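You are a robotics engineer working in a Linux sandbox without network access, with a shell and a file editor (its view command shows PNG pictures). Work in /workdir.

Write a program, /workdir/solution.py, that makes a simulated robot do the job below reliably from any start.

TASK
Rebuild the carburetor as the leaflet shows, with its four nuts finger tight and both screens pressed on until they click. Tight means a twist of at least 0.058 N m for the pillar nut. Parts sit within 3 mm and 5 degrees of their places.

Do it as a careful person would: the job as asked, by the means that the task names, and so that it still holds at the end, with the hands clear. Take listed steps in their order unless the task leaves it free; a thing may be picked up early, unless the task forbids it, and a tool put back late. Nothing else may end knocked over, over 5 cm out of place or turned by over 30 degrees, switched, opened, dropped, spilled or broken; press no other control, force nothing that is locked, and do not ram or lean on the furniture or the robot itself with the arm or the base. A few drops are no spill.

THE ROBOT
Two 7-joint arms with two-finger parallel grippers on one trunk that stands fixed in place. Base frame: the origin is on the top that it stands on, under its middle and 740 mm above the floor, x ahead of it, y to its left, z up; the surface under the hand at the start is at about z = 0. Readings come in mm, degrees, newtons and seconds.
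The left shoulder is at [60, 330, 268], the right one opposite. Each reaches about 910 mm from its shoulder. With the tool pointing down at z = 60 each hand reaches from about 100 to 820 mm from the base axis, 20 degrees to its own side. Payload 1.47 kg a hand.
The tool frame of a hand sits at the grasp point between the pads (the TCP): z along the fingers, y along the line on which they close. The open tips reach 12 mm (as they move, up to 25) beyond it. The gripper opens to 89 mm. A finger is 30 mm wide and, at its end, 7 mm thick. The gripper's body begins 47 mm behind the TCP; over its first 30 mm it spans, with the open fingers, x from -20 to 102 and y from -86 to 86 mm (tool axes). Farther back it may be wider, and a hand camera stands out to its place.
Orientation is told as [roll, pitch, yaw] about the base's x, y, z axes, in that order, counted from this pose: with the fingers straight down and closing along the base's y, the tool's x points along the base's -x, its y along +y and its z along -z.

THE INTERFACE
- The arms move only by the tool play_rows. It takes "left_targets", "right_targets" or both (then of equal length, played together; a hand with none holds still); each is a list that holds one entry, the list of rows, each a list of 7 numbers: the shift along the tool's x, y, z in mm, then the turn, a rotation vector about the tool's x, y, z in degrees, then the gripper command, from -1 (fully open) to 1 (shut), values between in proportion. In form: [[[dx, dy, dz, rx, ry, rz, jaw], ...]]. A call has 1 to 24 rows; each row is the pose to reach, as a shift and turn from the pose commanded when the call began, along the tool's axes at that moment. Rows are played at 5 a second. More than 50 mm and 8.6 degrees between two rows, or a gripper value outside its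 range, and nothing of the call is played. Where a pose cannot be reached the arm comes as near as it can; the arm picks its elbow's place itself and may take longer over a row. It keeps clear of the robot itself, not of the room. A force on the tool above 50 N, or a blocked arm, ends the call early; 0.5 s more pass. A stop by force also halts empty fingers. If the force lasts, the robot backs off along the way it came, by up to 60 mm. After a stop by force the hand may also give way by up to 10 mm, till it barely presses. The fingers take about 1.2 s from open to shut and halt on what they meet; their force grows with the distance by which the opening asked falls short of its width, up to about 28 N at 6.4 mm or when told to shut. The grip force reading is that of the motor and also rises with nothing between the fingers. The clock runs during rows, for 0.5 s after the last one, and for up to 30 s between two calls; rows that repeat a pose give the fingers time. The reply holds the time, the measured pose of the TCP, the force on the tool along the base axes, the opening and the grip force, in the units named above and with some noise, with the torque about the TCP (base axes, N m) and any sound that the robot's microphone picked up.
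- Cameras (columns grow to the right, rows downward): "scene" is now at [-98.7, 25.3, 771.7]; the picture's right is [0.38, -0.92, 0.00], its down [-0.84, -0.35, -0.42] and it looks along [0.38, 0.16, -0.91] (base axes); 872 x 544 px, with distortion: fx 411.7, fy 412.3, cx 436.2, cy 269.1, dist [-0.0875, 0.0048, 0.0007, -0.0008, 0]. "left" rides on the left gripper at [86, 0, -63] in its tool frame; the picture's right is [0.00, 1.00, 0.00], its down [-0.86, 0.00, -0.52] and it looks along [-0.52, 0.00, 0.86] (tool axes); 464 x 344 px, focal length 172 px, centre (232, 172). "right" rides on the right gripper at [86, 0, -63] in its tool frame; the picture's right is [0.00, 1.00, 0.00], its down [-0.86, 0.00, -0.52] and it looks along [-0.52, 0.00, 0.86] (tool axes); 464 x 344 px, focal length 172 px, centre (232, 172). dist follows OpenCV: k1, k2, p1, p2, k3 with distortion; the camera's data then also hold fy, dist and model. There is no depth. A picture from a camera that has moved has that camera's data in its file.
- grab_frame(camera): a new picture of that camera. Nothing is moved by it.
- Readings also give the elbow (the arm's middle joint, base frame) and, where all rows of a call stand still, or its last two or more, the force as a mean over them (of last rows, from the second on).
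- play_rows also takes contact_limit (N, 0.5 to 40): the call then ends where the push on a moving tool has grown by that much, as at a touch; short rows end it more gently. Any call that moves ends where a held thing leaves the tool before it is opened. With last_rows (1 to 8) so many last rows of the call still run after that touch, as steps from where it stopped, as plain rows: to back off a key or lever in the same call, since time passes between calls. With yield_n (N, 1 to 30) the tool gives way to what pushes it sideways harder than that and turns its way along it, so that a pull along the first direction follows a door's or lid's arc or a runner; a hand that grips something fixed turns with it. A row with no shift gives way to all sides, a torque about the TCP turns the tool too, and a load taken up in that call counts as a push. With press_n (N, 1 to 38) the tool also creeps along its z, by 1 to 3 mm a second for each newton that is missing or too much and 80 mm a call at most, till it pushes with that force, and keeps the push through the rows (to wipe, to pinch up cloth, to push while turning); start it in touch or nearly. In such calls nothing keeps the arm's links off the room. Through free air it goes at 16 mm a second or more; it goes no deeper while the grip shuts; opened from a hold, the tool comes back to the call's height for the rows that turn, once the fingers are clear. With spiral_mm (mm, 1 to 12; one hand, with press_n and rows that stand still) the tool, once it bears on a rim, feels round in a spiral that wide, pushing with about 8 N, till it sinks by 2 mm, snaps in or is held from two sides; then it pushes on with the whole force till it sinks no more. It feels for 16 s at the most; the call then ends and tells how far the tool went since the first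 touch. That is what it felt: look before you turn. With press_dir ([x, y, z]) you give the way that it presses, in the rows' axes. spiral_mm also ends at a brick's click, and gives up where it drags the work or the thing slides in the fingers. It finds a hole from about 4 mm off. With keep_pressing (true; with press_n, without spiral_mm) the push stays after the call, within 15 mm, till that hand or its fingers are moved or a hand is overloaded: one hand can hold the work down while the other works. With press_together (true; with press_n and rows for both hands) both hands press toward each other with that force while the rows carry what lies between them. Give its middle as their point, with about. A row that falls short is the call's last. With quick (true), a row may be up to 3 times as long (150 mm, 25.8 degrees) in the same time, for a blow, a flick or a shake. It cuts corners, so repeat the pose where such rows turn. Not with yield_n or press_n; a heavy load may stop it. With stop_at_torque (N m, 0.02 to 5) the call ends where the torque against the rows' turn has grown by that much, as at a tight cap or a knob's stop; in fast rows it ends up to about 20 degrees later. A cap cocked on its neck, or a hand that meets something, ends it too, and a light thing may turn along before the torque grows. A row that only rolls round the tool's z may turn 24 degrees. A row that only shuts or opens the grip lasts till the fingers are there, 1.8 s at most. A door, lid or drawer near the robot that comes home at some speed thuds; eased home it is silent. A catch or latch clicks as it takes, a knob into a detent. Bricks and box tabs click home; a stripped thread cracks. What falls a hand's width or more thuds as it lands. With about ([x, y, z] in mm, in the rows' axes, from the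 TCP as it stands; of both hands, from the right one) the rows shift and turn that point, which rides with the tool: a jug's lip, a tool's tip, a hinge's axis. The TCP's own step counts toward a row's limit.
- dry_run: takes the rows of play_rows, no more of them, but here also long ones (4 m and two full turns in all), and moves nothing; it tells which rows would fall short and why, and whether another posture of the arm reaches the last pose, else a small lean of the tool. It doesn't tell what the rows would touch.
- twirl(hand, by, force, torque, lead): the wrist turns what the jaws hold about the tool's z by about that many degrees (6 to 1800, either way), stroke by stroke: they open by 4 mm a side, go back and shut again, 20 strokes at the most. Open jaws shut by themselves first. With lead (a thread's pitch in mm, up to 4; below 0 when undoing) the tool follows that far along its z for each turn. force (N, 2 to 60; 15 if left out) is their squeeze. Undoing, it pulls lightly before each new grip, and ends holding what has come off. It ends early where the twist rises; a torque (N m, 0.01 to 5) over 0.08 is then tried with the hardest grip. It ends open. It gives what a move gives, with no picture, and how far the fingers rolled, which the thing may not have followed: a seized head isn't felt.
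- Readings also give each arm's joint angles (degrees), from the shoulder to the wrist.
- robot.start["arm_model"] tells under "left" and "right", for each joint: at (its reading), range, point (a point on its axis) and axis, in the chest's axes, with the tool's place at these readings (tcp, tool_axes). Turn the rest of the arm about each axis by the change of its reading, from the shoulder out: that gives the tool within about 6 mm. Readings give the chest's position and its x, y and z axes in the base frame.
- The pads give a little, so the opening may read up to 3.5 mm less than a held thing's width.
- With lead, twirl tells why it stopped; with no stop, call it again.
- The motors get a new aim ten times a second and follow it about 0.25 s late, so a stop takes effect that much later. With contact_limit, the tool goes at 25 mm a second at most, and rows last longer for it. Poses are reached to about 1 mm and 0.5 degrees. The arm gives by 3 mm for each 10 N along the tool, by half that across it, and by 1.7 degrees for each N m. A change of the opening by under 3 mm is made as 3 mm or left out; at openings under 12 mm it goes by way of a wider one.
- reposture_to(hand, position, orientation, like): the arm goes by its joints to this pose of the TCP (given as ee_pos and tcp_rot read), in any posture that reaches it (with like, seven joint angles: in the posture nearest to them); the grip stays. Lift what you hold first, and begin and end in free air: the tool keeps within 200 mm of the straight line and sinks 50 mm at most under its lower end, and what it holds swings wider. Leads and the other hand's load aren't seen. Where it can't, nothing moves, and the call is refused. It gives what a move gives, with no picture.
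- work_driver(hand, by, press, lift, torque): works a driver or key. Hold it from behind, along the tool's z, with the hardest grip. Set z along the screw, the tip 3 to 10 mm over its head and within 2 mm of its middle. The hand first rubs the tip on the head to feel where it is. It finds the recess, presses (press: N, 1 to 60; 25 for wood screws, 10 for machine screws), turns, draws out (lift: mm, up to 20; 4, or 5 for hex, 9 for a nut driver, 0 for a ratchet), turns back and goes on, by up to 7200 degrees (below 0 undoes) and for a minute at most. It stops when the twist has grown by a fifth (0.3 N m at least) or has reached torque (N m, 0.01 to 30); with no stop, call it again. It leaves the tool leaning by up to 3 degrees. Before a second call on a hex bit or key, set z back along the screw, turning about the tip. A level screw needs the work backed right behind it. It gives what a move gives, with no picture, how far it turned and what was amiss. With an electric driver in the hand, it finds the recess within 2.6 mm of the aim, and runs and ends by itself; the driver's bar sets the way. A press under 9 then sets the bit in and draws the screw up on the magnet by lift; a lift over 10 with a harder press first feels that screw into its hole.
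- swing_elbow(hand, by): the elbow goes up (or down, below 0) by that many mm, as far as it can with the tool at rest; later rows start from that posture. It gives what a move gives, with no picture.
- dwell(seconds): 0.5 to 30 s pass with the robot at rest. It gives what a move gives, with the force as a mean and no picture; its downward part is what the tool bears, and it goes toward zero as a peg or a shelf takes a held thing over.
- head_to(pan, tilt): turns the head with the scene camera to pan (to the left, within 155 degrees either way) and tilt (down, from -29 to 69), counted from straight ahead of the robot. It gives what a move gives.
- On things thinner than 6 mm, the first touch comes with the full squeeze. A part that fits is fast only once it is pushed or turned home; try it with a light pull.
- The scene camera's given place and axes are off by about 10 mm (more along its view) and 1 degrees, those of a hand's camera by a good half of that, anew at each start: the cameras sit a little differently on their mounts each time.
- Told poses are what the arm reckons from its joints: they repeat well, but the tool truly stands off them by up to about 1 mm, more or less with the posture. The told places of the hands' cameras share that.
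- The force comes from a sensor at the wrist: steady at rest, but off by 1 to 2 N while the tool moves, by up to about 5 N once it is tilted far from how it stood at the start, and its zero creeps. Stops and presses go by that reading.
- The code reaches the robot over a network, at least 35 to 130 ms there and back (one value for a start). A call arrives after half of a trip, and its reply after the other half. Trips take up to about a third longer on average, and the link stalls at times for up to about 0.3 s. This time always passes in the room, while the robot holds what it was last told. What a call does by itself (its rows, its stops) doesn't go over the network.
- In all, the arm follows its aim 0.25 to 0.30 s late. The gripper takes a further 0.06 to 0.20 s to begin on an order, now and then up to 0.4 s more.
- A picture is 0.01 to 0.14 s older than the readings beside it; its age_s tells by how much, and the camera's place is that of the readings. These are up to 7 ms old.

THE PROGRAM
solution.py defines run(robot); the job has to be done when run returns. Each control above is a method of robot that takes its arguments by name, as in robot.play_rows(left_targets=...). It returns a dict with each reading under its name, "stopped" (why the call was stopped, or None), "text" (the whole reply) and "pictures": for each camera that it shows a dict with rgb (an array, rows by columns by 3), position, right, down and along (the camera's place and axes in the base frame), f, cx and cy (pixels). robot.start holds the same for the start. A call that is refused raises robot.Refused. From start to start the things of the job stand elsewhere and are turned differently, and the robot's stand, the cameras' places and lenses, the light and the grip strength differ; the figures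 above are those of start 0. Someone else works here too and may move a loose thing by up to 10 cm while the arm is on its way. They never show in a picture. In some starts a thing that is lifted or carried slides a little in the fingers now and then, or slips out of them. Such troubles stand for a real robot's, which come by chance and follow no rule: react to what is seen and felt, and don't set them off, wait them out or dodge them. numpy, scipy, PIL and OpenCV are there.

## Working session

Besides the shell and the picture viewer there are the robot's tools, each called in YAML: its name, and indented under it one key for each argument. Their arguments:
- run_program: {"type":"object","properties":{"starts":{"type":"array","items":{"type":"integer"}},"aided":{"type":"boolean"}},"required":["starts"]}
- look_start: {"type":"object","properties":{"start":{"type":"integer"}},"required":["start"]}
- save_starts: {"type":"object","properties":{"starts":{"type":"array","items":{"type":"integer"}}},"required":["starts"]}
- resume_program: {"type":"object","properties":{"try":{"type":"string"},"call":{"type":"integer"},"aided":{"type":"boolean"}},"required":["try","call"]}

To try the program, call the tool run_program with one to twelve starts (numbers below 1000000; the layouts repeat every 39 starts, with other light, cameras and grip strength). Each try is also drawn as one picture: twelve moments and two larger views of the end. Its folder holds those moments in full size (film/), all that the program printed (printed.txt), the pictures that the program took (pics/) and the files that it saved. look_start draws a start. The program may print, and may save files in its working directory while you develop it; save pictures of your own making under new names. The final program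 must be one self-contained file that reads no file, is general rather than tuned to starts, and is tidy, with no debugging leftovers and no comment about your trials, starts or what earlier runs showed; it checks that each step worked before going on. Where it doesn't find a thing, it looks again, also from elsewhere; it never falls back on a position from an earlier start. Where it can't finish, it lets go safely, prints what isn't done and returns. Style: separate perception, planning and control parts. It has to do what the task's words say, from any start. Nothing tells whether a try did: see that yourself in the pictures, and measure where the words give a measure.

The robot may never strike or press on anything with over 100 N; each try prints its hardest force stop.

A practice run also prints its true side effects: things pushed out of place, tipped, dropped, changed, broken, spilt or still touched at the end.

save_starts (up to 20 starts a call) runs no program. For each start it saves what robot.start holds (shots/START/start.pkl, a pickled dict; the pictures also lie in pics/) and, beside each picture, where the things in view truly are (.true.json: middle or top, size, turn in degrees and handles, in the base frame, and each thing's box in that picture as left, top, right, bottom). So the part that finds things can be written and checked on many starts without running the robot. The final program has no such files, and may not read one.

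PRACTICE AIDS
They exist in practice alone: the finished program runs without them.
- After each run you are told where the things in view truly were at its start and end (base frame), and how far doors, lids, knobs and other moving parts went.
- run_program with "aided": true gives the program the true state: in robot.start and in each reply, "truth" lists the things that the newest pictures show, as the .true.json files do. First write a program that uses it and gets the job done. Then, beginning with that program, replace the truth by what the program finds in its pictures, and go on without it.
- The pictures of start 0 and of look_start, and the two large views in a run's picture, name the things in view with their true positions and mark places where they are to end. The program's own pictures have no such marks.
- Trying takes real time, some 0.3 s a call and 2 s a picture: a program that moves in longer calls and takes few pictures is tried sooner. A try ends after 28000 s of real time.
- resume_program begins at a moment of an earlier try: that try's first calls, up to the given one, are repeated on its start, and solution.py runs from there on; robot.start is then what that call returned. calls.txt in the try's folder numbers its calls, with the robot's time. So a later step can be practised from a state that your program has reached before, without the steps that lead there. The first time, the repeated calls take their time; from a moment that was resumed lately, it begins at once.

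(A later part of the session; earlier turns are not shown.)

run_program:
  starts: [28,29,30,31,32,33,34,35,36,37,38]

```text
start 28: the program ran to its end; ended at 1629 s after 588 calls; force stops 0; side effects: none; picture: runs/041_start28/film.png
truly, at the start (base frame, mm): choke tube middle [335.0, -26.0, 13.0], turned 163.0 degrees; choke tube middle [237.0, -39.0, 13.0], turned 158.0 degrees; booster venturi middle [167.0, 69.0, 12.0], turned -157.0 degrees; booster venturi middle [167.0, 131.0, 12.0], turned 90.0 degrees; emulsion tube middle [421.0, 151.0, 28.0], turned -94.0 degrees; emulsion tube middle [418.0, 105.0, 28.0], turned -85.0 degrees; idle jet middle [310.0, 33.0, 14.0], turned 81.0 degrees; idle jet middle [216.0, 172.0, 14.0], turned -144.0 degrees; fuel float middle [52.0, 119.0, 17.0], turned 40.0 degrees; pump spring middle [356.0, -79.0, 10.0], turned -96.0 degrees; pump plunger middle [369.0, 237.0, 18.0], turned -42.0 degrees; carburetor cover middle [231.0, 482.0, 17.0], turned -175.0 degrees; air trumpet middle [40.0, 552.0, 18.0], turned 38.0 degrees; air trumpet middle [484.0, 618.0, 18.0], turned -85.0 degrees; pillar nut middle [382.0, 308.0, 25.0], turned -38.0 degrees; pillar nut middle [211.0, 587.0, 25.0], turned -132.0 degrees
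truly, at the end (base frame, mm): booster venturi middle [255.0, 230.0, 105.0], turned 90.0 degrees; pump plunger middle [327.0, 230.0, 112.0], turned -72.0 degrees; carburetor cover middle [275.0, 275.0, 135.0], turned -90.0 degrees; air trumpet middle [256.0, 230.0, 142.0], turned -91.0 degrees; air trumpet middle [255.0, 320.0, 142.0], turned -89.0 degrees; pillar nut middle [213.0, 230.0, 153.0], turned -62.0 degrees; pillar nut middle [297.0, 230.0, 153.0], turned 170.0 degrees; pillar nut middle [213.0, 320.0, 153.0], turned 66.0 degrees; pillar nut middle [297.0, 320.0, 153.0], turned -160.0 degrees; gauze screen middle [256.0, 230.0, 165.0], turned -85.0 degrees; gauze screen middle [255.0, 320.0, 165.0], turned -79.0 degrees; bearing bridge middle [280.0, -770.0, 10.0], turned -88.0 degrees; camshaft rest middle [315.0, -667.0, 17.0], turned 0.0 degrees; bearing bridge middle [280.0, -825.0, 10.0], turned -92.0 degrees; yellow tray middle [295.0, 893.0, 18.0], turned -90.0 degrees; cylinder head middle [270.0, -445.0, 59.0], turned -90.0 degrees
Setback: the pillar nut slipped out of the fingers.
Setback: the screen slid in the fingers.
The carburetor is rebuilt.

start 29: the program ran to its end; ended at 1299 s after 505 calls; force stops 0; side effects: none; picture: runs/041_start29/film.png
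truly, at the start (base frame, mm): choke tube middle [174.0, -264.0, 13.0], turned -174.0 degrees; choke tube middle [237.0, -230.0, 13.0], turned 123.0 degrees; booster venturi middle [27.0, -226.0, 12.0], turned -68.0 degrees; booster venturi middle [16.0, -152.0, 12.0], turned -81.0 degrees; emulsion tube middle [408.0, -118.0, 28.0], turned -79.0 degrees; emulsion tube middle [417.0, -164.0, 28.0], turned -70.0 degrees; idle jet middle [397.0, -295.0, 14.0], turned -36.0 degrees; idle jet middle [469.0, -371.0, 14.0], turned 46.0 degrees; fuel float middle [351.0, -314.0, 17.0], turned 96.0 degrees; pump spring middle [242.0, -175.0, 10.0], turned 41.0 degrees; pump plunger middle [93.0, 14.0, 18.0], turned 46.0 degrees; carburetor cover middle [131.0, 152.0, 17.0], turned 1.0 degrees; air trumpet middle [295.0, 295.0, 18.0], turned -1.0 degrees; air trumpet middle [560.0, 315.0, 18.0], turned -4.0 degrees; pillar nut middle [442.0, 9.0, 25.0], turned 130.0 degrees; pillar nut middle [379.0, 61.0, 25.0], turned -150.0 degrees
truly, at the end (base frame, mm): choke tube middle [255.0, -70.0, 80.0], turned 122.0 degrees; choke tube middle [255.0, 21.0, 80.0], turned 96.0 degrees; booster venturi middle [255.0, -70.0, 105.0], turned -90.0 degrees; booster venturi middle [255.0, 20.0, 105.0], turned -90.0 degrees; emulsion tube middle [272.0, -35.0, 93.0], turned -15.0 degrees; emulsion tube middle [272.0, -14.0, 93.0], turned -57.0 degrees; fuel float middle [325.0, -2.0, 99.0], turned 89.0 degrees; pump plunger middle [327.0, -70.0, 112.0], turned 31.0 degrees; carburetor cover middle [114.0, 148.0, 17.0], turned 3.0 degrees; air trumpet middle [295.0, 295.0, 18.0], turned -1.0 degrees; air trumpet middle [560.0, 315.0, 18.0], turned -4.0 degrees; pillar nut middle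 [442.0, 9.0, 25.0], turned 130.0 degrees; pillar nut middle [379.0, 61.0, 25.0], turned -150.0 degrees; pillar nut middle [411.0, 335.0, 25.0], turned -92.0 degrees; gauze screen middle [321.0, -182.0, 12.0], turned -49.0 degrees; gauze screen middle [260.0, -382.0, 12.0], turned 7.0 degrees
Setback: the cover can't be reached.
Setback: the cover can't be reached.
Setback: the cover can't be reached.
Setback: the cover can't be reached.
Setback: the cover can't be reached.
Stopped: the cover could not be fitted. Not done: cover, trumpet, trumpet, pillar nut, pillar nut, pillar nut, pillar nut, screen, screen.

start 30: the program ran to its end; ended at 1681 s after 596 calls; force stops 0; side effects: none; picture: runs/041_start30/film.png
truly, at the start (base frame, mm): choke tube middle [160.0, -58.0, 13.0], turned 29.0 degrees; choke tube middle [392.0, -113.0, 13.0], turned 74.0 degrees; booster venturi middle [395.0, -233.0, 12.0], turned 67.0 degrees; booster venturi middle [518.0, -326.0, 12.0], turned 141.0 degrees; emulsion tube middle [475.0, -111.0, 28.0], turned -90.0 degrees; emulsion tube middle [475.0, -157.0, 28.0], turned -81.0 degrees; idle jet middle [290.0, -144.0, 14.0], turned -71.0 degrees; idle jet middle [504.0, -190.0, 14.0], turned 138.0 degrees; fuel float middle [447.0, 32.0, 17.0], turned 170.0 degrees; pump spring middle [261.0, -347.0, 10.0], turned -82.0 degrees; pump plunger middle [310.0, -90.0, 18.0], turned -87.0 degrees; carburetor cover middle [320.0, 217.0, 17.0], turned -84.0 degrees; air trumpet middle [248.0, 360.0, 18.0], turned -104.0 degrees; air trumpet middle [237.0, 446.0, 18.0], turned -90.0 degrees; pillar nut middle [176.0, 298.0, 25.0], turned 68.0 degrees; pillar nut middle [540.0, 303.0, 25.0], turned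 -153.0 degrees
truly, at the end (base frame, mm): booster venturi middle [306.0, -20.0, 105.0], turned -90.0 degrees; carburetor cover middle [325.0, 25.0, 135.0], turned -90.0 degrees; air trumpet middle [304.0, -20.0, 142.0], turned -91.0 degrees; air trumpet middle [305.0, 69.0, 142.0], turned -90.0 degrees; pillar nut middle [263.0, -20.0, 153.0], turned 24.0 degrees; pillar nut middle [347.0, 70.0, 153.0], turned 157.0 degrees; pillar nut middle [347.0, -20.0, 153.0], turned -162.0 degrees; pillar nut middle [263.0, 70.0, 153.0], turned -99.0 degrees; gauze screen middle [305.0, 69.0, 165.0], turned 111.0 degrees; gauze screen middle [304.0, -20.0, 165.0], turned -118.0 degrees; cylinder head middle [320.0, -695.0, 59.0], turned -90.0 degrees; blue towel middle [103.0, 741.0, 20.0], its own corners [[115.0, 854.0, 1.0], [106.0, 740.0, 1.0], [66.0, 638.0, 1.0], [213.0, 770.0, 1.0]], 31% lying open; yellow tray middle [345.0, 643.0, 18.0], turned -90.0 degrees; exhaust bucket middle [250.0, -523.0, 11.0], turned 90.0 degrees; intake bucket middle [310.0, -523.0, 11.0], turned 90.0 degrees; camshaft rest middle [365.0, -917.0, 17.0], turned 0.0 degrees
The carburetor is rebuilt.

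start 31: the program ran to its end; ended at 1596 s after 567 calls; force stops 0; side effects: none; picture: runs/041_start31/film.png
truly, at the start (base frame, mm): choke tube middle [111.0, -29.0, 13.0], turned -42.0 degrees; choke tube middle [214.0, 72.0, 13.0], turned -34.0 degrees; booster venturi middle [380.0, 332.0, 12.0], turned -10.0 degrees; booster venturi middle [280.0, 23.0, 12.0], turned 90.0 degrees; emulsion tube middle [449.0, 110.0, 28.0], turned -90.0 degrees; emulsion tube middle [449.0, 64.0, 28.0], turned -81.0 degrees; idle jet middle [552.0, -105.0, 14.0], turned 38.0 degrees; idle jet middle [519.0, 224.0, 14.0], turned -76.0 degrees; fuel float middle [345.0, -37.0, 17.0], turned -23.0 degrees; pump spring middle [441.0, 169.0, 10.0], turned 166.0 degrees; pump plunger middle [439.0, 234.0, 18.0], turned 30.0 degrees; carburetor cover middle [191.0, 447.0, 17.0], turned 96.0 degrees; air trumpet middle [318.0, 529.0, 18.0], turned 177.0 degrees; air trumpet middle [435.0, 571.0, 18.0], turned -80.0 degrees; pillar nut middle [173.0, 335.0, 25.0], turned -43.0 degrees; pillar nut middle [353.0, 618.0, 25.0], turned -28.0 degrees
truly, at the end (base frame, mm): booster venturi middle [306.0, 180.0, 105.0], turned -90.0 degrees; pump plunger middle [377.0, 181.0, 112.0], turned 30.0 degrees; carburetor cover middle [326.0, 225.0, 135.0], turned -90.0 degrees; air trumpet middle [305.0, 270.0, 142.0], turned 91.0 degrees; air trumpet middle [305.0, 180.0, 142.0], turned -91.0 degrees; pillar nut middle [263.0, 180.0, 153.0], turned -62.0 degrees; pillar nut middle [347.0, 180.0, 153.0], turned -69.0 degrees; pillar nut middle [347.0, 270.0, 153.0], turned 126.0 degrees; pillar nut middle [263.0, 270.0, 153.0], turned -113.0 degrees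; gauze screen middle [305.0, 270.0, 165.0], turned 93.0 degrees; gauze screen middle [305.0, 180.0, 165.0], turned 128.0 degrees; camshaft rest middle [365.0, -717.0, 17.0], turned 0.0 degrees; bearing bridge middle [330.0, -820.0, 10.0], turned -88.0 degrees; yellow tray middle [345.0, 843.0, 18.0], turned -90.0 degrees; bearing bridge middle [330.0, -875.0, 10.0], turned -92.0 degrees; cylinder head middle [320.0, -495.0, 59.0], turned -90.0 degrees
Setback: the choke tube isn't where it was.
The carburetor is rebuilt.

start 32: the program crashed; ended at 1080 s after 595 calls; force stops 0; side effects: carb cover is still touched; picture: runs/041_start32/film.png
truly, at the start (base frame, mm): choke tube middle [174.0, 9.0, 13.0], turned -57.0 degrees; choke tube middle [275.0, -368.0, 13.0], turned -111.0 degrees; booster venturi middle [534.0, -348.0, 12.0], turned 107.0 degrees; booster venturi middle [157.0, -68.0, 12.0], turned 96.0 degrees; emulsion tube middle [485.0, -144.0, 28.0], turned -87.0 degrees; emulsion tube middle [488.0, -189.0, 28.0], turned -78.0 degrees; idle jet middle [223.0, -94.0, 14.0], turned 139.0 degrees; idle jet middle [249.0, -258.0, 14.0], turned -121.0 degrees; fuel float middle [303.0, -266.0, 17.0], turned 3.0 degrees; pump spring middle [232.0, -149.0, 10.0], turned 87.0 degrees; pump plunger middle [484.0, 44.0, 18.0], turned -96.0 degrees; carburetor cover middle [199.0, 196.0, 17.0], turned -174.0 degrees; air trumpet middle [260.0, 368.0, 18.0], turned -176.0 degrees; air trumpet middle [498.0, 333.0, 18.0], turned -152.0 degrees; pillar nut middle [574.0, 261.0, 25.0], turned -175.0 degrees; pillar nut middle [310.0, 231.0, 25.0], turned 143.0 degrees
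truly, at the end (base frame, mm): choke tube middle [305.0, 20.0, 80.0], turned -100.0 degrees; choke tube middle [305.0, -70.0, 80.0], turned -90.0 degrees; booster venturi middle [306.0, 20.0, 105.0], turned 91.0 degrees; booster venturi middle [304.0, -70.0, 105.0], turned 90.0 degrees; emulsion tube middle [322.0, -14.0, 93.0], turned -56.0 degrees; fuel float middle [374.0, -4.0, 99.0], turned 90.0 degrees; pump plunger middle [377.0, -70.0, 112.0], turned -142.0 degrees; carburetor cover middle [244.0, 230.0, 380.0], turned -179.0 degrees; air trumpet middle [260.0, 368.0, 18.0], turned -176.0 degrees; air trumpet middle [498.0, 333.0, 18.0], turned -152.0 degrees; pillar nut middle [574.0, 261.0, 25.0], turned -175.0 degrees; pillar nut middle [324.0, 230.0, 25.0], turned 150.0 degrees; pillar nut middle [170.0, 68.0, 25.0], turned -178.0 degrees; pillar nut middle [305.0, 102.0, 25.0], turned -69.0 degrees; gauze screen middle [370.0, 133.0, 12.0], turned -100.0 degrees; blue towel middle [103.0, 691.0, 20.0], its own corners [[115.0, 804.0, 1.0], [106.0, 690.0, 1.0], [66.0, 588.0, 1.0], [213.0, 720.0, 1.0]], 31% lying open
Setback: the right arm fell short of its aim.
Traceback (most recent call last):
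  File "solution.py", line 2484, in run
    work(Fitter(crew), [seat for step in STEPS for seat in step])
    ~~~~^^^^^^^^^^^^^^^^^^^^^^^^^^^^^^^^^^^^^^^^^^^^^^^^^^^^^^^^^
  File "solution.py", line 2491, in work
    fitter.fit(seat)
    ~~~~~~~~~~^^^^^^
  File "solution.py", line 2135, in fit
    self.recover(seat, setback)
    ~~~~~~~~~~~~^^^^^^^^^^^^^^^
  File "solution.py", line 2158, in recover
    self.put_aside(arm)
    ~~~~~~~~~~~~~~^^^^^
  File "solution.py", line 2294, in put_aside
    (posture, _), _, goal = min(goals, key=lambda goal: goal[0][1] + goal[1])
                            ~~~^^^^^^^^^^^^^^^^^^^^^^^^^^^^^^^^^^^^^^^^^^^^^^
ValueError: min() iterable argument is empty

start 33: the program ran to its end; ended at 1725 s after 644 calls; force stops 0; side effects: none; picture: runs/041_start33/film.png
truly, at the start (base frame, mm): choke tube middle [155.0, 96.0, 13.0], turned 77.0 degrees; choke tube middle [217.0, -8.0, 13.0], turned -12.0 degrees; booster venturi middle [505.0, -138.0, 12.0], turned -119.0 degrees; booster venturi middle [130.0, 187.0, 12.0], turned 38.0 degrees; emulsion tube middle [485.0, 125.0, 28.0], turned -112.0 degrees; emulsion tube middle [468.0, 82.0, 28.0], turned -103.0 degrees; idle jet middle [360.0, 23.0, 14.0], turned -62.0 degrees; idle jet middle [431.0, -121.0, 14.0], turned 0.0 degrees; fuel float middle [125.0, -80.0, 17.0], turned 69.0 degrees; pump spring middle [364.0, -39.0, 10.0], turned 164.0 degrees; pump plunger middle [310.0, -60.0, 18.0], turned -26.0 degrees; carburetor cover middle [327.0, 414.0, 17.0], turned -87.0 degrees; air trumpet middle [189.0, 589.0, 18.0], turned -132.0 degrees; air trumpet middle [450.0, 579.0, 18.0], turned 128.0 degrees; pillar nut middle [446.0, 381.0, 25.0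], turned 23.0 degrees; pillar nut middle [494.0, 273.0, 25.0], turned 136.0 degrees
truly, at the end (base frame, mm): pump plunger middle [377.0, 180.0, 112.0], turned -11.0 degrees; carburetor cover middle [325.0, 225.0, 135.0], turned -90.0 degrees; air trumpet middle [305.0, 179.0, 142.0], turned -90.0 degrees; air trumpet middle [305.0, 270.0, 142.0], turned 91.0 degrees; pillar nut middle [263.0, 180.0, 153.0], turned -143.0 degrees; pillar nut middle [263.0, 270.0, 153.0], turned 7.0 degrees; pillar nut middle [347.0, 270.0, 153.0], turned 125.0 degrees; pillar nut middle [347.0, 180.0, 153.0], turned -102.0 degrees; gauze screen middle [305.0, 179.0, 165.0], turned -23.0 degrees; gauze screen middle [305.0, 270.0, 165.0], turned 109.0 degrees; camshaft rest middle [365.0, -717.0, 17.0], turned 0.0 degrees; bearing bridge middle [330.0, -820.0, 10.0], turned -88.0 degrees; yellow tray middle [345.0, 843.0, 18.0], turned -90.0 degrees; bearing bridge middle [330.0, -875.0, 10.0], turned -92.0 degrees; cylinder head middle [320.0, -495.0, 59.0], turned -90.0 degrees; blue towel middle [103.0, 941.0, 20.0], its own corners [[116.0, 1054.0, 1.0], [106.0, 940.0, 1.0], [66.0, 838.0, 1.0], [214.0, 969.0, 1.0]], 31% lying open
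Setback: the trumpet doesn't go in.
Setback: the screen slid in the fingers.
Setback: the screen slipped out of the fingers.
The carburetor is rebuilt.

start 34: the program ran to its end; ended at 1780 s after 642 calls; force stops 0; side effects: none; picture: runs/041_start34/film.png
truly, at the start (base frame, mm): choke tube middle [168.0, 163.0, 13.0], turned -74.0 degrees; choke tube middle [125.0, 487.0, 13.0], turned 57.0 degrees; booster venturi middle [549.0, 129.0, 12.0], turned -145.0 degrees; booster venturi middle [392.0, 506.0, 12.0], turned -3.0 degrees; emulsion tube middle [444.0, 360.0, 28.0], turned -94.0 degrees; emulsion tube middle [441.0, 315.0, 28.0], turned -85.0 degrees; idle jet middle [191.0, 427.0, 14.0], turned -173.0 degrees; idle jet middle [265.0, 375.0, 14.0], turned -7.0 degrees; fuel float middle [389.0, 432.0, 17.0], turned 54.0 degrees; pump spring middle [222.0, 249.0, 10.0], turned -173.0 degrees; pump plunger middle [355.0, 221.0, 18.0], turned -84.0 degrees; carburetor cover middle [156.0, 659.0, 17.0], turned -165.0 degrees; air trumpet middle [169.0, 803.0, 18.0], turned 91.0 degrees; air trumpet middle [496.0, 897.0, 18.0], turned 56.0 degrees; pillar nut middle [284.0, 632.0, 25.0], turned -107.0 degrees; pillar nut middle [578.0, 804.0, 25.0], turned 63.0 degrees
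truly, at the end (base frame, mm): booster venturi middle [254.0, 430.0, 105.0], turned 90.0 degrees; pump plunger middle [326.0, 430.0, 112.0], turned -38.0 degrees; carburetor cover middle [275.0, 475.0, 135.0], turned -90.0 degrees; air trumpet middle [255.0, 520.0, 142.0], turned 91.0 degrees; air trumpet middle [255.0, 429.0, 142.0], turned 90.0 degrees; pillar nut middle [297.0, 520.0, 153.0], turned -103.0 degrees; pillar nut middle [297.0, 430.0, 153.0], turned -85.0 degrees; gauze screen middle [255.0, 520.0, 165.0], turned 16.0 degrees; gauze screen middle [255.0, 429.0, 165.0], turned -147.0 degrees; bearing bridge middle [280.0, -625.0, 10.0], turned -92.0 degrees; bearing bridge middle [280.0, -570.0, 10.0], turned -88.0 degrees; nut block middle [415.0, 710.0, 8.0], turned -90.0 degrees; camshaft rest middle [315.0, -467.0, 17.0], turned 0.0 degrees
Setback: the idle jet isn't where it was.
Setback: the screen isn't where it was.
The carburetor is rebuilt.

start 35: the program ran to its end; ended at 1684 s after 572 calls; force stops 0; side effects: none; picture: runs/041_start35/film.png
truly, at the start (base frame, mm): choke tube middle [149.0, -122.0, 13.0], turned 83.0 degrees; choke tube middle [282.0, -180.0, 13.0], turned -58.0 degrees; booster venturi middle [214.0, -246.0, 12.0], turned 142.0 degrees; booster venturi middle [363.0, -168.0, 12.0], turned 73.0 degrees; emulsion tube middle [425.0, -161.0, 28.0], turned -90.0 degrees; emulsion tube middle [425.0, -207.0, 28.0], turned -81.0 degrees; idle jet middle [463.0, -250.0, 14.0], turned -3.0 degrees; idle jet middle [465.0, -362.0, 14.0], turned -57.0 degrees; fuel float middle [444.0, 2.0, 17.0], turned 64.0 degrees; pump spring middle [147.0, -206.0, 10.0], turned 84.0 degrees;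 pump plunger middle [385.0, -386.0, 18.0], turned 14.0 degrees; carburetor cover middle [266.0, 147.0, 17.0], turned -173.0 degrees; air trumpet middle [306.0, 295.0, 18.0], turned -134.0 degrees; air trumpet middle [559.0, 283.0, 18.0], turned -34.0 degrees; pillar nut middle [110.0, 211.0, 25.0], turned 103.0 degrees; pillar nut middle [207.0, 347.0, 25.0], turned 67.0 degrees
truly, at the end (base frame, mm): booster venturi middle [255.0, -71.0, 105.0], turned 90.0 degrees; pump plunger middle [327.0, -70.0, 112.0], turned 74.0 degrees; carburetor cover middle [275.0, -25.0, 135.0], turned -90.0 degrees; air trumpet middle [256.0, 20.0, 142.0], turned -89.0 degrees; air trumpet middle [255.0, -70.0, 142.0], turned -91.0 degrees; pillar nut middle [213.0, 20.0, 153.0], turned 142.0 degrees; pillar nut middle [297.0, 20.0, 153.0], turned 17.0 degrees; pillar nut middle [213.0, -70.0, 153.0], turned -98.0 degrees; pillar nut middle [297.0, -70.0, 153.0], turned -136.0 degrees; gauze screen middle [255.0, -70.0, 165.0], turned -21.0 degrees; gauze screen middle [256.0, 20.0, 165.0], turned 78.0 degrees; cylinder head middle [270.0, -745.0, 59.0], turned -90.0 degrees; yellow tray middle [295.0, 593.0, 18.0], turned -90.0 degrees; intake bucket middle [260.0, -573.0, 11.0], turned 90.0 degrees; exhaust bucket middle [200.0, -573.0, 11.0], turned 90.0 degrees; exhaust bucket middle [320.0, -573.0, 11.0], turned 90.0 degrees
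Setback: the booster venturi slipped out of the fingers.
The carburetor is rebuilt.

start 36: the program ran to its end; ended at 1631 s after 550 calls; force stops 0; side effects: none; picture: runs/041_start36/film.png
truly, at the start (base frame, mm): choke tube middle [404.0, -40.0, 13.0], turned 137.0 degrees; choke tube middle [573.0, -98.0, 13.0], turned 147.0 degrees; booster venturi middle [405.0, 31.0, 12.0], turned -11.0 degrees; booster venturi middle [330.0, 64.0, 12.0], turned 174.0 degrees; emulsion tube middle [482.0, 118.0, 28.0], turned -93.0 degrees; emulsion tube middle [480.0, 72.0, 28.0], turned -84.0 degrees; idle jet middle [460.0, 172.0, 14.0], turned -70.0 degrees; idle jet middle [265.0, -118.0, 14.0], turned -49.0 degrees; fuel float middle [170.0, 196.0, 17.0], turned 101.0 degrees; pump spring middle [498.0, 229.0, 10.0], turned 170.0 degrees; pump plunger middle [500.0, 175.0, 18.0], turned -31.0 degrees; carburetor cover middle [279.0, 431.0, 17.0], turned 3.0 degrees; air trumpet middle [529.0, 632.0, 18.0], turned -108.0 degrees; pillar nut middle [580.0, 460.0, 25.0], turned -143.0 degrees; pillar nut middle [409.0, 280.0, 25.0], turned 43.0 degrees; pillar nut middle [496.0, 545.0, 25.0], turned 111.0 degrees
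truly, at the end (base frame, mm): pump plunger middle [377.0, 180.0, 112.0], turned 14.0 degrees; carburetor cover middle [326.0, 225.0, 135.0], turned -90.0 degrees; air trumpet middle [305.0, 270.0, 142.0], turned -89.0 degrees; air trumpet middle [306.0, 180.0, 142.0], turned -90.0 degrees; pillar nut middle [347.0, 180.0, 153.0], turned 169.0 degrees; pillar nut middle [263.0, 180.0, 153.0], turned 9.0 degrees; pillar nut middle [347.0, 270.0, 153.0], turned 67.0 degrees; pillar nut middle [263.0, 270.0, 153.0], turned 172.0 degrees; gauze screen middle [305.0, 270.0, 165.0], turned 27.0 degrees; gauze screen middle [306.0, 180.0, 165.0], turned -111.0 degrees; camshaft rest middle [365.0, -717.0, 17.0], turned 0.0 degrees; bearing bridge middle [330.0, -820.0, 10.0], turned -88.0 degrees; yellow tray middle [345.0, 843.0, 18.0], turned -90.0 degrees; bearing bridge middle [330.0, -875.0, 10.0], turned -92.0 degrees; cylinder head middle [320.0, -495.0, 59.0], turned -90.0 degrees; blue towel middle [103.0, 941.0, 20.0], its own corners [[116.0, 1054.0, 1.0], [106.0, 940.0, 1.0], [66.0, 838.0, 1.0], [214.0, 969.0, 1.0]], 31% lying open
Setback: the screen slipped out of the fingers.
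The carburetor is rebuilt.

start 37: the program ran to its end; ended at 1926 s after 723 calls; force stops 0; side effects: none; picture: runs/041_start37/film.png
truly, at the start (base frame, mm): choke tube middle [146.0, -82.0, 13.0], turned -111.0 degrees; choke tube middle [94.0, 35.0, 13.0], turned -18.0 degrees; booster venturi middle [252.0, 78.0, 12.0], turned -172.0 degrees; booster venturi middle [226.0, -43.0, 12.0], turned -10.0 degrees; emulsion tube middle [426.0, 139.0, 28.0], turned -90.0 degrees; emulsion tube middle [426.0, 93.0, 28.0], turned -81.0 degrees; idle jet middle [471.0, 86.0, 14.0], turned -29.0 degrees; idle jet middle [294.0, -98.0, 14.0], turned 28.0 degrees; fuel float middle [132.0, 182.0, 17.0], turned -79.0 degrees; pump spring middle [321.0, -53.0, 10.0], turned -8.0 degrees; pump plunger middle [493.0, 30.0, 18.0], turned 130.0 degrees; carburetor cover middle [95.0, 493.0, 17.0], turned -176.0 degrees; air trumpet middle [301.0, 582.0, 18.0], turned 8.0 degrees; air trumpet middle [304.0, 455.0, 18.0], turned -28.0 degrees; pillar nut middle [411.0, 249.0, 25.0], turned 179.0 degrees; pillar nut middle [418.0, 573.0, 25.0], turned -91.0 degrees
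truly, at the end (base frame, mm): booster venturi middle [255.0, 230.0, 105.0], turned 90.0 degrees; pump plunger middle [327.0, 230.0, 112.0], turned 129.0 degrees; carburetor cover middle [275.0, 275.0, 135.0], turned -90.0 degrees; air trumpet middle [255.0, 230.0, 142.0], turned -91.0 degrees; air trumpet middle [255.0, 320.0, 142.0], turned -89.0 degrees; pillar nut middle [297.0, 230.0, 153.0], turned 170.0 degrees; pillar nut middle [297.0, 320.0, 153.0], turned 21.0 degrees; pillar nut middle [213.0, 230.0, 153.0], turned 97.0 degrees; gauze screen middle [255.0, 230.0, 165.0], turned 102.0 degrees; gauze screen middle [255.0, 320.0, 165.0], turned -5.0 degrees; bearing bridge middle [280.0, -770.0, 10.0], turned -88.0 degrees; camshaft rest middle [315.0, -667.0, 17.0], turned 0.0 degrees; bearing bridge middle [280.0, -825.0, 10.0], turned -92.0 degrees; yellow tray middle [295.0, 893.0, 18.0], turned -90.0 degrees; cylinder head middle [270.0, -445.0, 59.0], turned -90.0 degrees; nut block middle [415.0, 510.0, 8.0], turned -90.0 degrees
Setback: the booster venturi isn't where it was.
The carburetor is rebuilt.

start 38: the program ran to its end; ended at 1729 s after 646 calls; force stops 0; side effects: none; picture: runs/041_start38/film.png
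truly, at the start (base frame, mm): choke tube middle [442.0, -169.0, 13.0], turned -128.0 degrees; choke tube middle [283.0, -80.0, 13.0], turned 13.0 degrees; booster venturi middle [281.0, -253.0, 12.0], turned 101.0 degrees; booster venturi middle [179.0, 81.0, 12.0], turned -28.0 degrees; emulsion tube middle [362.0, -39.0, 28.0], turned -92.0 degrees; emulsion tube middle [361.0, -85.0, 28.0], turned -83.0 degrees; idle jet middle [501.0, 142.0, 14.0], turned 2.0 degrees; idle jet middle [495.0, 80.0, 14.0], turned 25.0 degrees; fuel float middle [146.0, -202.0, 17.0], turned 88.0 degrees; pump spring middle [528.0, -114.0, 10.0], turned -56.0 degrees; pump plunger middle [452.0, 144.0, 18.0], turned 137.0 degrees; carburetor cover middle [241.0, 304.0, 17.0], turned 86.0 degrees; air trumpet middle [376.0, 349.0, 18.0], turned 179.0 degrees; air trumpet middle [460.0, 473.0, 18.0], turned 86.0 degrees; pillar nut middle [413.0, 41.0, 25.0], turned -152.0 degrees; pillar nut middle [373.0, 500.0, 25.0], turned 28.0 degrees
truly, at the end (base frame, mm): booster venturi middle [305.0, 79.0, 105.0], turned 90.0 degrees; pump plunger middle [377.0, 80.0, 112.0], turned 137.0 degrees; carburetor cover middle [325.0, 125.0, 135.0], turned -91.0 degrees; air trumpet middle [305.0, 170.0, 142.0], turned 91.0 degrees; air trumpet middle [305.0, 80.0, 142.0], turned 89.0 degrees; pillar nut middle [263.0, 80.0, 153.0], turned -158.0 degrees; pillar nut middle [263.0, 170.0, 153.0], turned -26.0 degrees; pillar nut middle [347.0, 170.0, 153.0], turned -54.0 degrees; pillar nut middle [347.0, 80.0, 153.0], turned -84.0 degrees; gauze screen middle [305.0, 80.0, 165.0], turned 55.0 degrees; gauze screen middle [305.0, 170.0, 165.0], turned 142.0 degrees; cylinder head middle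 [320.0, -595.0, 59.0], turned -90.0 degrees; yellow tray middle [345.0, 743.0, 18.0], turned -90.0 degrees; camshaft rest middle [365.0, -817.0, 17.0], turned 0.0 degrees; blue towel middle [103.0, 841.0, 20.0], its own corners [[116.0, 954.0, 1.0], [106.0, 840.0, 1.0], [66.0, 738.0, 1.0], [214.0, 869.0, 1.0]], 31% lying open; bearing bridge middle [330.0, -920.0, 10.0], turned -88.0 degrees
Setback: the choke tube isn't where it was.
Setback: the cover slipped out of the fingers.
The carburetor is rebuilt.
```

```bash
cd /workdir; ls runs/041_start29 runs/041_start32; ls runs/041_start32/pics | tail -8; tail -5 runs/041_start32/calls.txt; awk '{print $4}' runs/041_start32/calls.txt | sed -n '300,600p' | uniq -c | tr '\n' ';' | cut -c1-1500; echo; awk '{print $4}' runs/041_start29/calls.txt | sed -n '300,600p' | uniq -c | tr '\n' ';' | cut -c1-1500; sed -n '/^def plan_way/,/^def plan_survey/p' dev/p4_plan.py
```

```text
runs/041_start29:
calls.txt
film
film.png
pics
printed.txt
solution.py

runs/041_start32:
calls.txt
film
film.png
pics
printed.txt
solution.py
616_left.json
616_left.png
619_left.json
619_left.png
621_left.json
621_left.png
640_right.json
640_right.png
591 1069.3 s play_rows
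592 1074.2 s play_rows
593 1077.8 s play_rows
594 1078.8 s play_rows
595 1079.9 s play_rows
      2 play_rows;      1 reposture_to;      1 dry_run;      2 play_rows;      1 grab_frame;      5 play_rows;      1 grab_frame;      7 play_rows;      1 grab_frame;      1 play_rows;      6 dry_run;      1 play_rows;     45 dry_run;      2 play_rows;      1 grab_frame;      8 play_rows;      1 dry_run;      1 play_rows;      1 grab_frame;      5 play_rows;      1 grab_frame;      7 play_rows;      1 grab_frame;      1 play_rows;      1 reposture_to;      1 dry_run;      2 play_rows;      1 grab_frame;      5 play_rows;      1 grab_frame;      7 play_rows;      1 grab_frame;      2 dry_run;      1 play_rows;      2 dry_run;      1 play_rows;      2 dry_run;      1 play_rows;      1 reposture_to;      9 dry_run;      3 play_rows;      1 grab_frame;      6 play_rows;      1 grab_frame;     13 play_rows;      1 grab_frame;      1 dry_run;      2 play_rows;      1 grab_frame;      5 play_rows;      1 grab_frame;     12 play_rows;      1 grab_frame;      2 play_rows;      1 dry_run;     10 play_rows;      1 grab_frame;      2 play_rows;      1 grab_frame;      1 play_rows;      1 grab_frame;      2 play_rows;      1 grab_frame;      1 play_rows;      1 grab_frame;      3 dry_run;      6 play_rows;      1 grab_frame;      1 play_rows;      1 grab_frame;      1 play_rows;      1 grab_frame;      2 play_rows;      1 grab_frame;      1 play_rows;      1 grab_frame;      1 dry_run;      6 play_rows;      1 grab_frame;      1 play_rows;      1 grab_frame;      1 play_rows;      1 grab_

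      1 grab_frame;      8 play_rows;      1 dry_run;      1 play_rows;      1 grab_frame;      5 play_rows;      1 grab_frame;     12 play_rows;      1 grab_frame;      3 dry_run;      8 play_rows;      1 grab_frame;      2 play_rows;      1 grab_frame;      1 play_rows;      1 grab_frame;      3 play_rows;      1 grab_frame;      1 play_rows;      1 grab_frame;      1 dry_run;      8 play_rows;      1 grab_frame;      1 play_rows;      1 grab_frame;      2 play_rows;      1 grab_frame;      3 play_rows;      1 grab_frame;      1 play_rows;      1 grab_frame;      4 play_rows;      1 grab_frame;      2 play_rows;      1 grab_frame;      1 play_rows;      1 grab_frame;      3 play_rows;      1 grab_frame;      1 play_rows;      1 grab_frame;      4 play_rows;      1 grab_frame;      1 play_rows;      1 grab_frame;      2 play_rows;      1 grab_frame;      3 play_rows;      1 grab_frame;      1 play_rows;      1 grab_frame;      4 play_rows;      1 grab_frame;      2 play_rows;      1 grab_frame;      1 play_rows;      1 grab_frame;      3 play_rows;      1 grab_frame;      1 play_rows;      1 grab_frame;      4 play_rows;      1 grab_frame;      1 play_rows;      1 grab_frame;      2 play_rows;      1 grab_frame;      3 play_rows;      1 grab_frame;      1 play_rows;      1 grab_frame;      4 play_rows;      1 grab_frame;      2 play_rows;      1 grab_frame;      1 play_rows;      1 grab_frame;      1 play_rows;      1 grab_frame;      1 play_rows;      1 grab_frame;      1 d
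def plan_way(room, chain, start, posture, goal, goal_posture, skin, low=False):
    """Poses that swing round the arm's foot to a goal and rise where something is in the way.

    The hand turns the way that its last joint allows. A low way stays near the bench for as long as it can.
    """
    sweep = wrap(chain.bearing(goal) - chain.bearing(start))
    swing = sweep - chain.signs[6] * ((0 if goal_posture is None else goal_posture[6]) - posture[6])
    swing += wrap(heading(goal) - heading(start) - swing)
    unswung, radii, heights = turn(z=-swing) @ goal, (chain.radius(start), chain.radius(goal)), (start[2, 3], goal[2, 3])
    best = np.inf, None

    def height(share):
        from_top = share if heights[0] > heights[1] else 1 - share
        return min(heights) + (not low) * np.ptp(heights) * (1 - from_top ** 2)

    for detour, bulge in enumerate((0, 70, -70, 140, -140)):
        if best[0] <= 2 + detour:
            break
        length = np.hypot(abs(radii[1] - radii[0]) + 2 * abs(bulge), np.radians(sweep) * max(radii))
        shares = np.linspace(0, 1, 2 + int(max(length / 22, abs(swing) / 15, effort(start, unswung, np.inf, 12))))
        way = np.array([pose_of(
            chain.place(np.interp(s, (0, 1), radii) + bulge * np.sin(np.pi * s),
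                        chain.bearing(start) + s * sweep, height(s)),
            (turn(z=s * swing) @ between(start, unswung, s))[:3, :3]) for s in shares])
        way[:, 2, 3] += np.maximum(TALLEST_PART + 6 - carry(way, skin)[..., 2].min(1), 0)
        blocked = np.arange(len(way))
        while len(blocked) and way[:, 2, 3].max() < 400:
            blocked = blocked[room.cramped(chain, way[blocked], skin)]
            way[blocked, 2, 3] += 18
        ticks = np.arange(len(way))
        way[:, 2, 3] = (way[:, 2, 3] - 35 * np.maximum(np.abs(ticks - ticks[:, None]) - 1, 0)).max(1)
        cost = max(min(room.best_posture(chain, pose)[1], 30) for pose in way[::2])
        cost += 50 * len(blocked) + detour + max(way[:, 2, 3].max() - max(*heights, 220), 0) / 40
        best = min(best, (cost, way), key=lambda pair: pair[0])
    return [*best[1], goal]


def thinned(way, count):
    return [way[k] for k in np.unique(np.linspace(0, len(way) - 1, count).round().astype(int))]


LOOKING_GAP = 30.0


def viewpoint(room, chain, pose):
    """The posture in which the hand can look from a pose, or None."""
    posture, cost = room.best_posture(chain, pose)
    return posture if cost < 2 and room.hand_cost(chain, pose[None], hand_skin(LOOKING_GAP), 40, 16)[0] < np.inf else None


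def plan_body_views(room, chain, higher=0.0):
    """Poses, with their postures, that show the body to a hand's camera from well apart."""
    middle, stops = room.body.pose @ shift(20), []
    for swing, along, aside, height in ((-120, -30, 0, 72), (-60, -10, 50, 95), (0, -40, -50, 80),
                                        (60, 10, -20, 110), (120, -35, 45, 75)):
        pose = hand_at(*middle[:2, 3], DECK + height + higher, chain.bearing(middle) + swing) @ shift(along, aside)
        for outward in (0, 20, -20, 40, -40):
            moved = nudged(pose, np.r_[outward * unit(middle[:2, 3] - chain.shoulder[:2]), 0, 0, 0, 0])
            posture = viewpoint(room, chain, moved)
            if posture is not None:
                stops.append((moved, posture))
                break
    return stops


def plan_survey(room, chains, view, cells, need, height=185.0, most=28):
```

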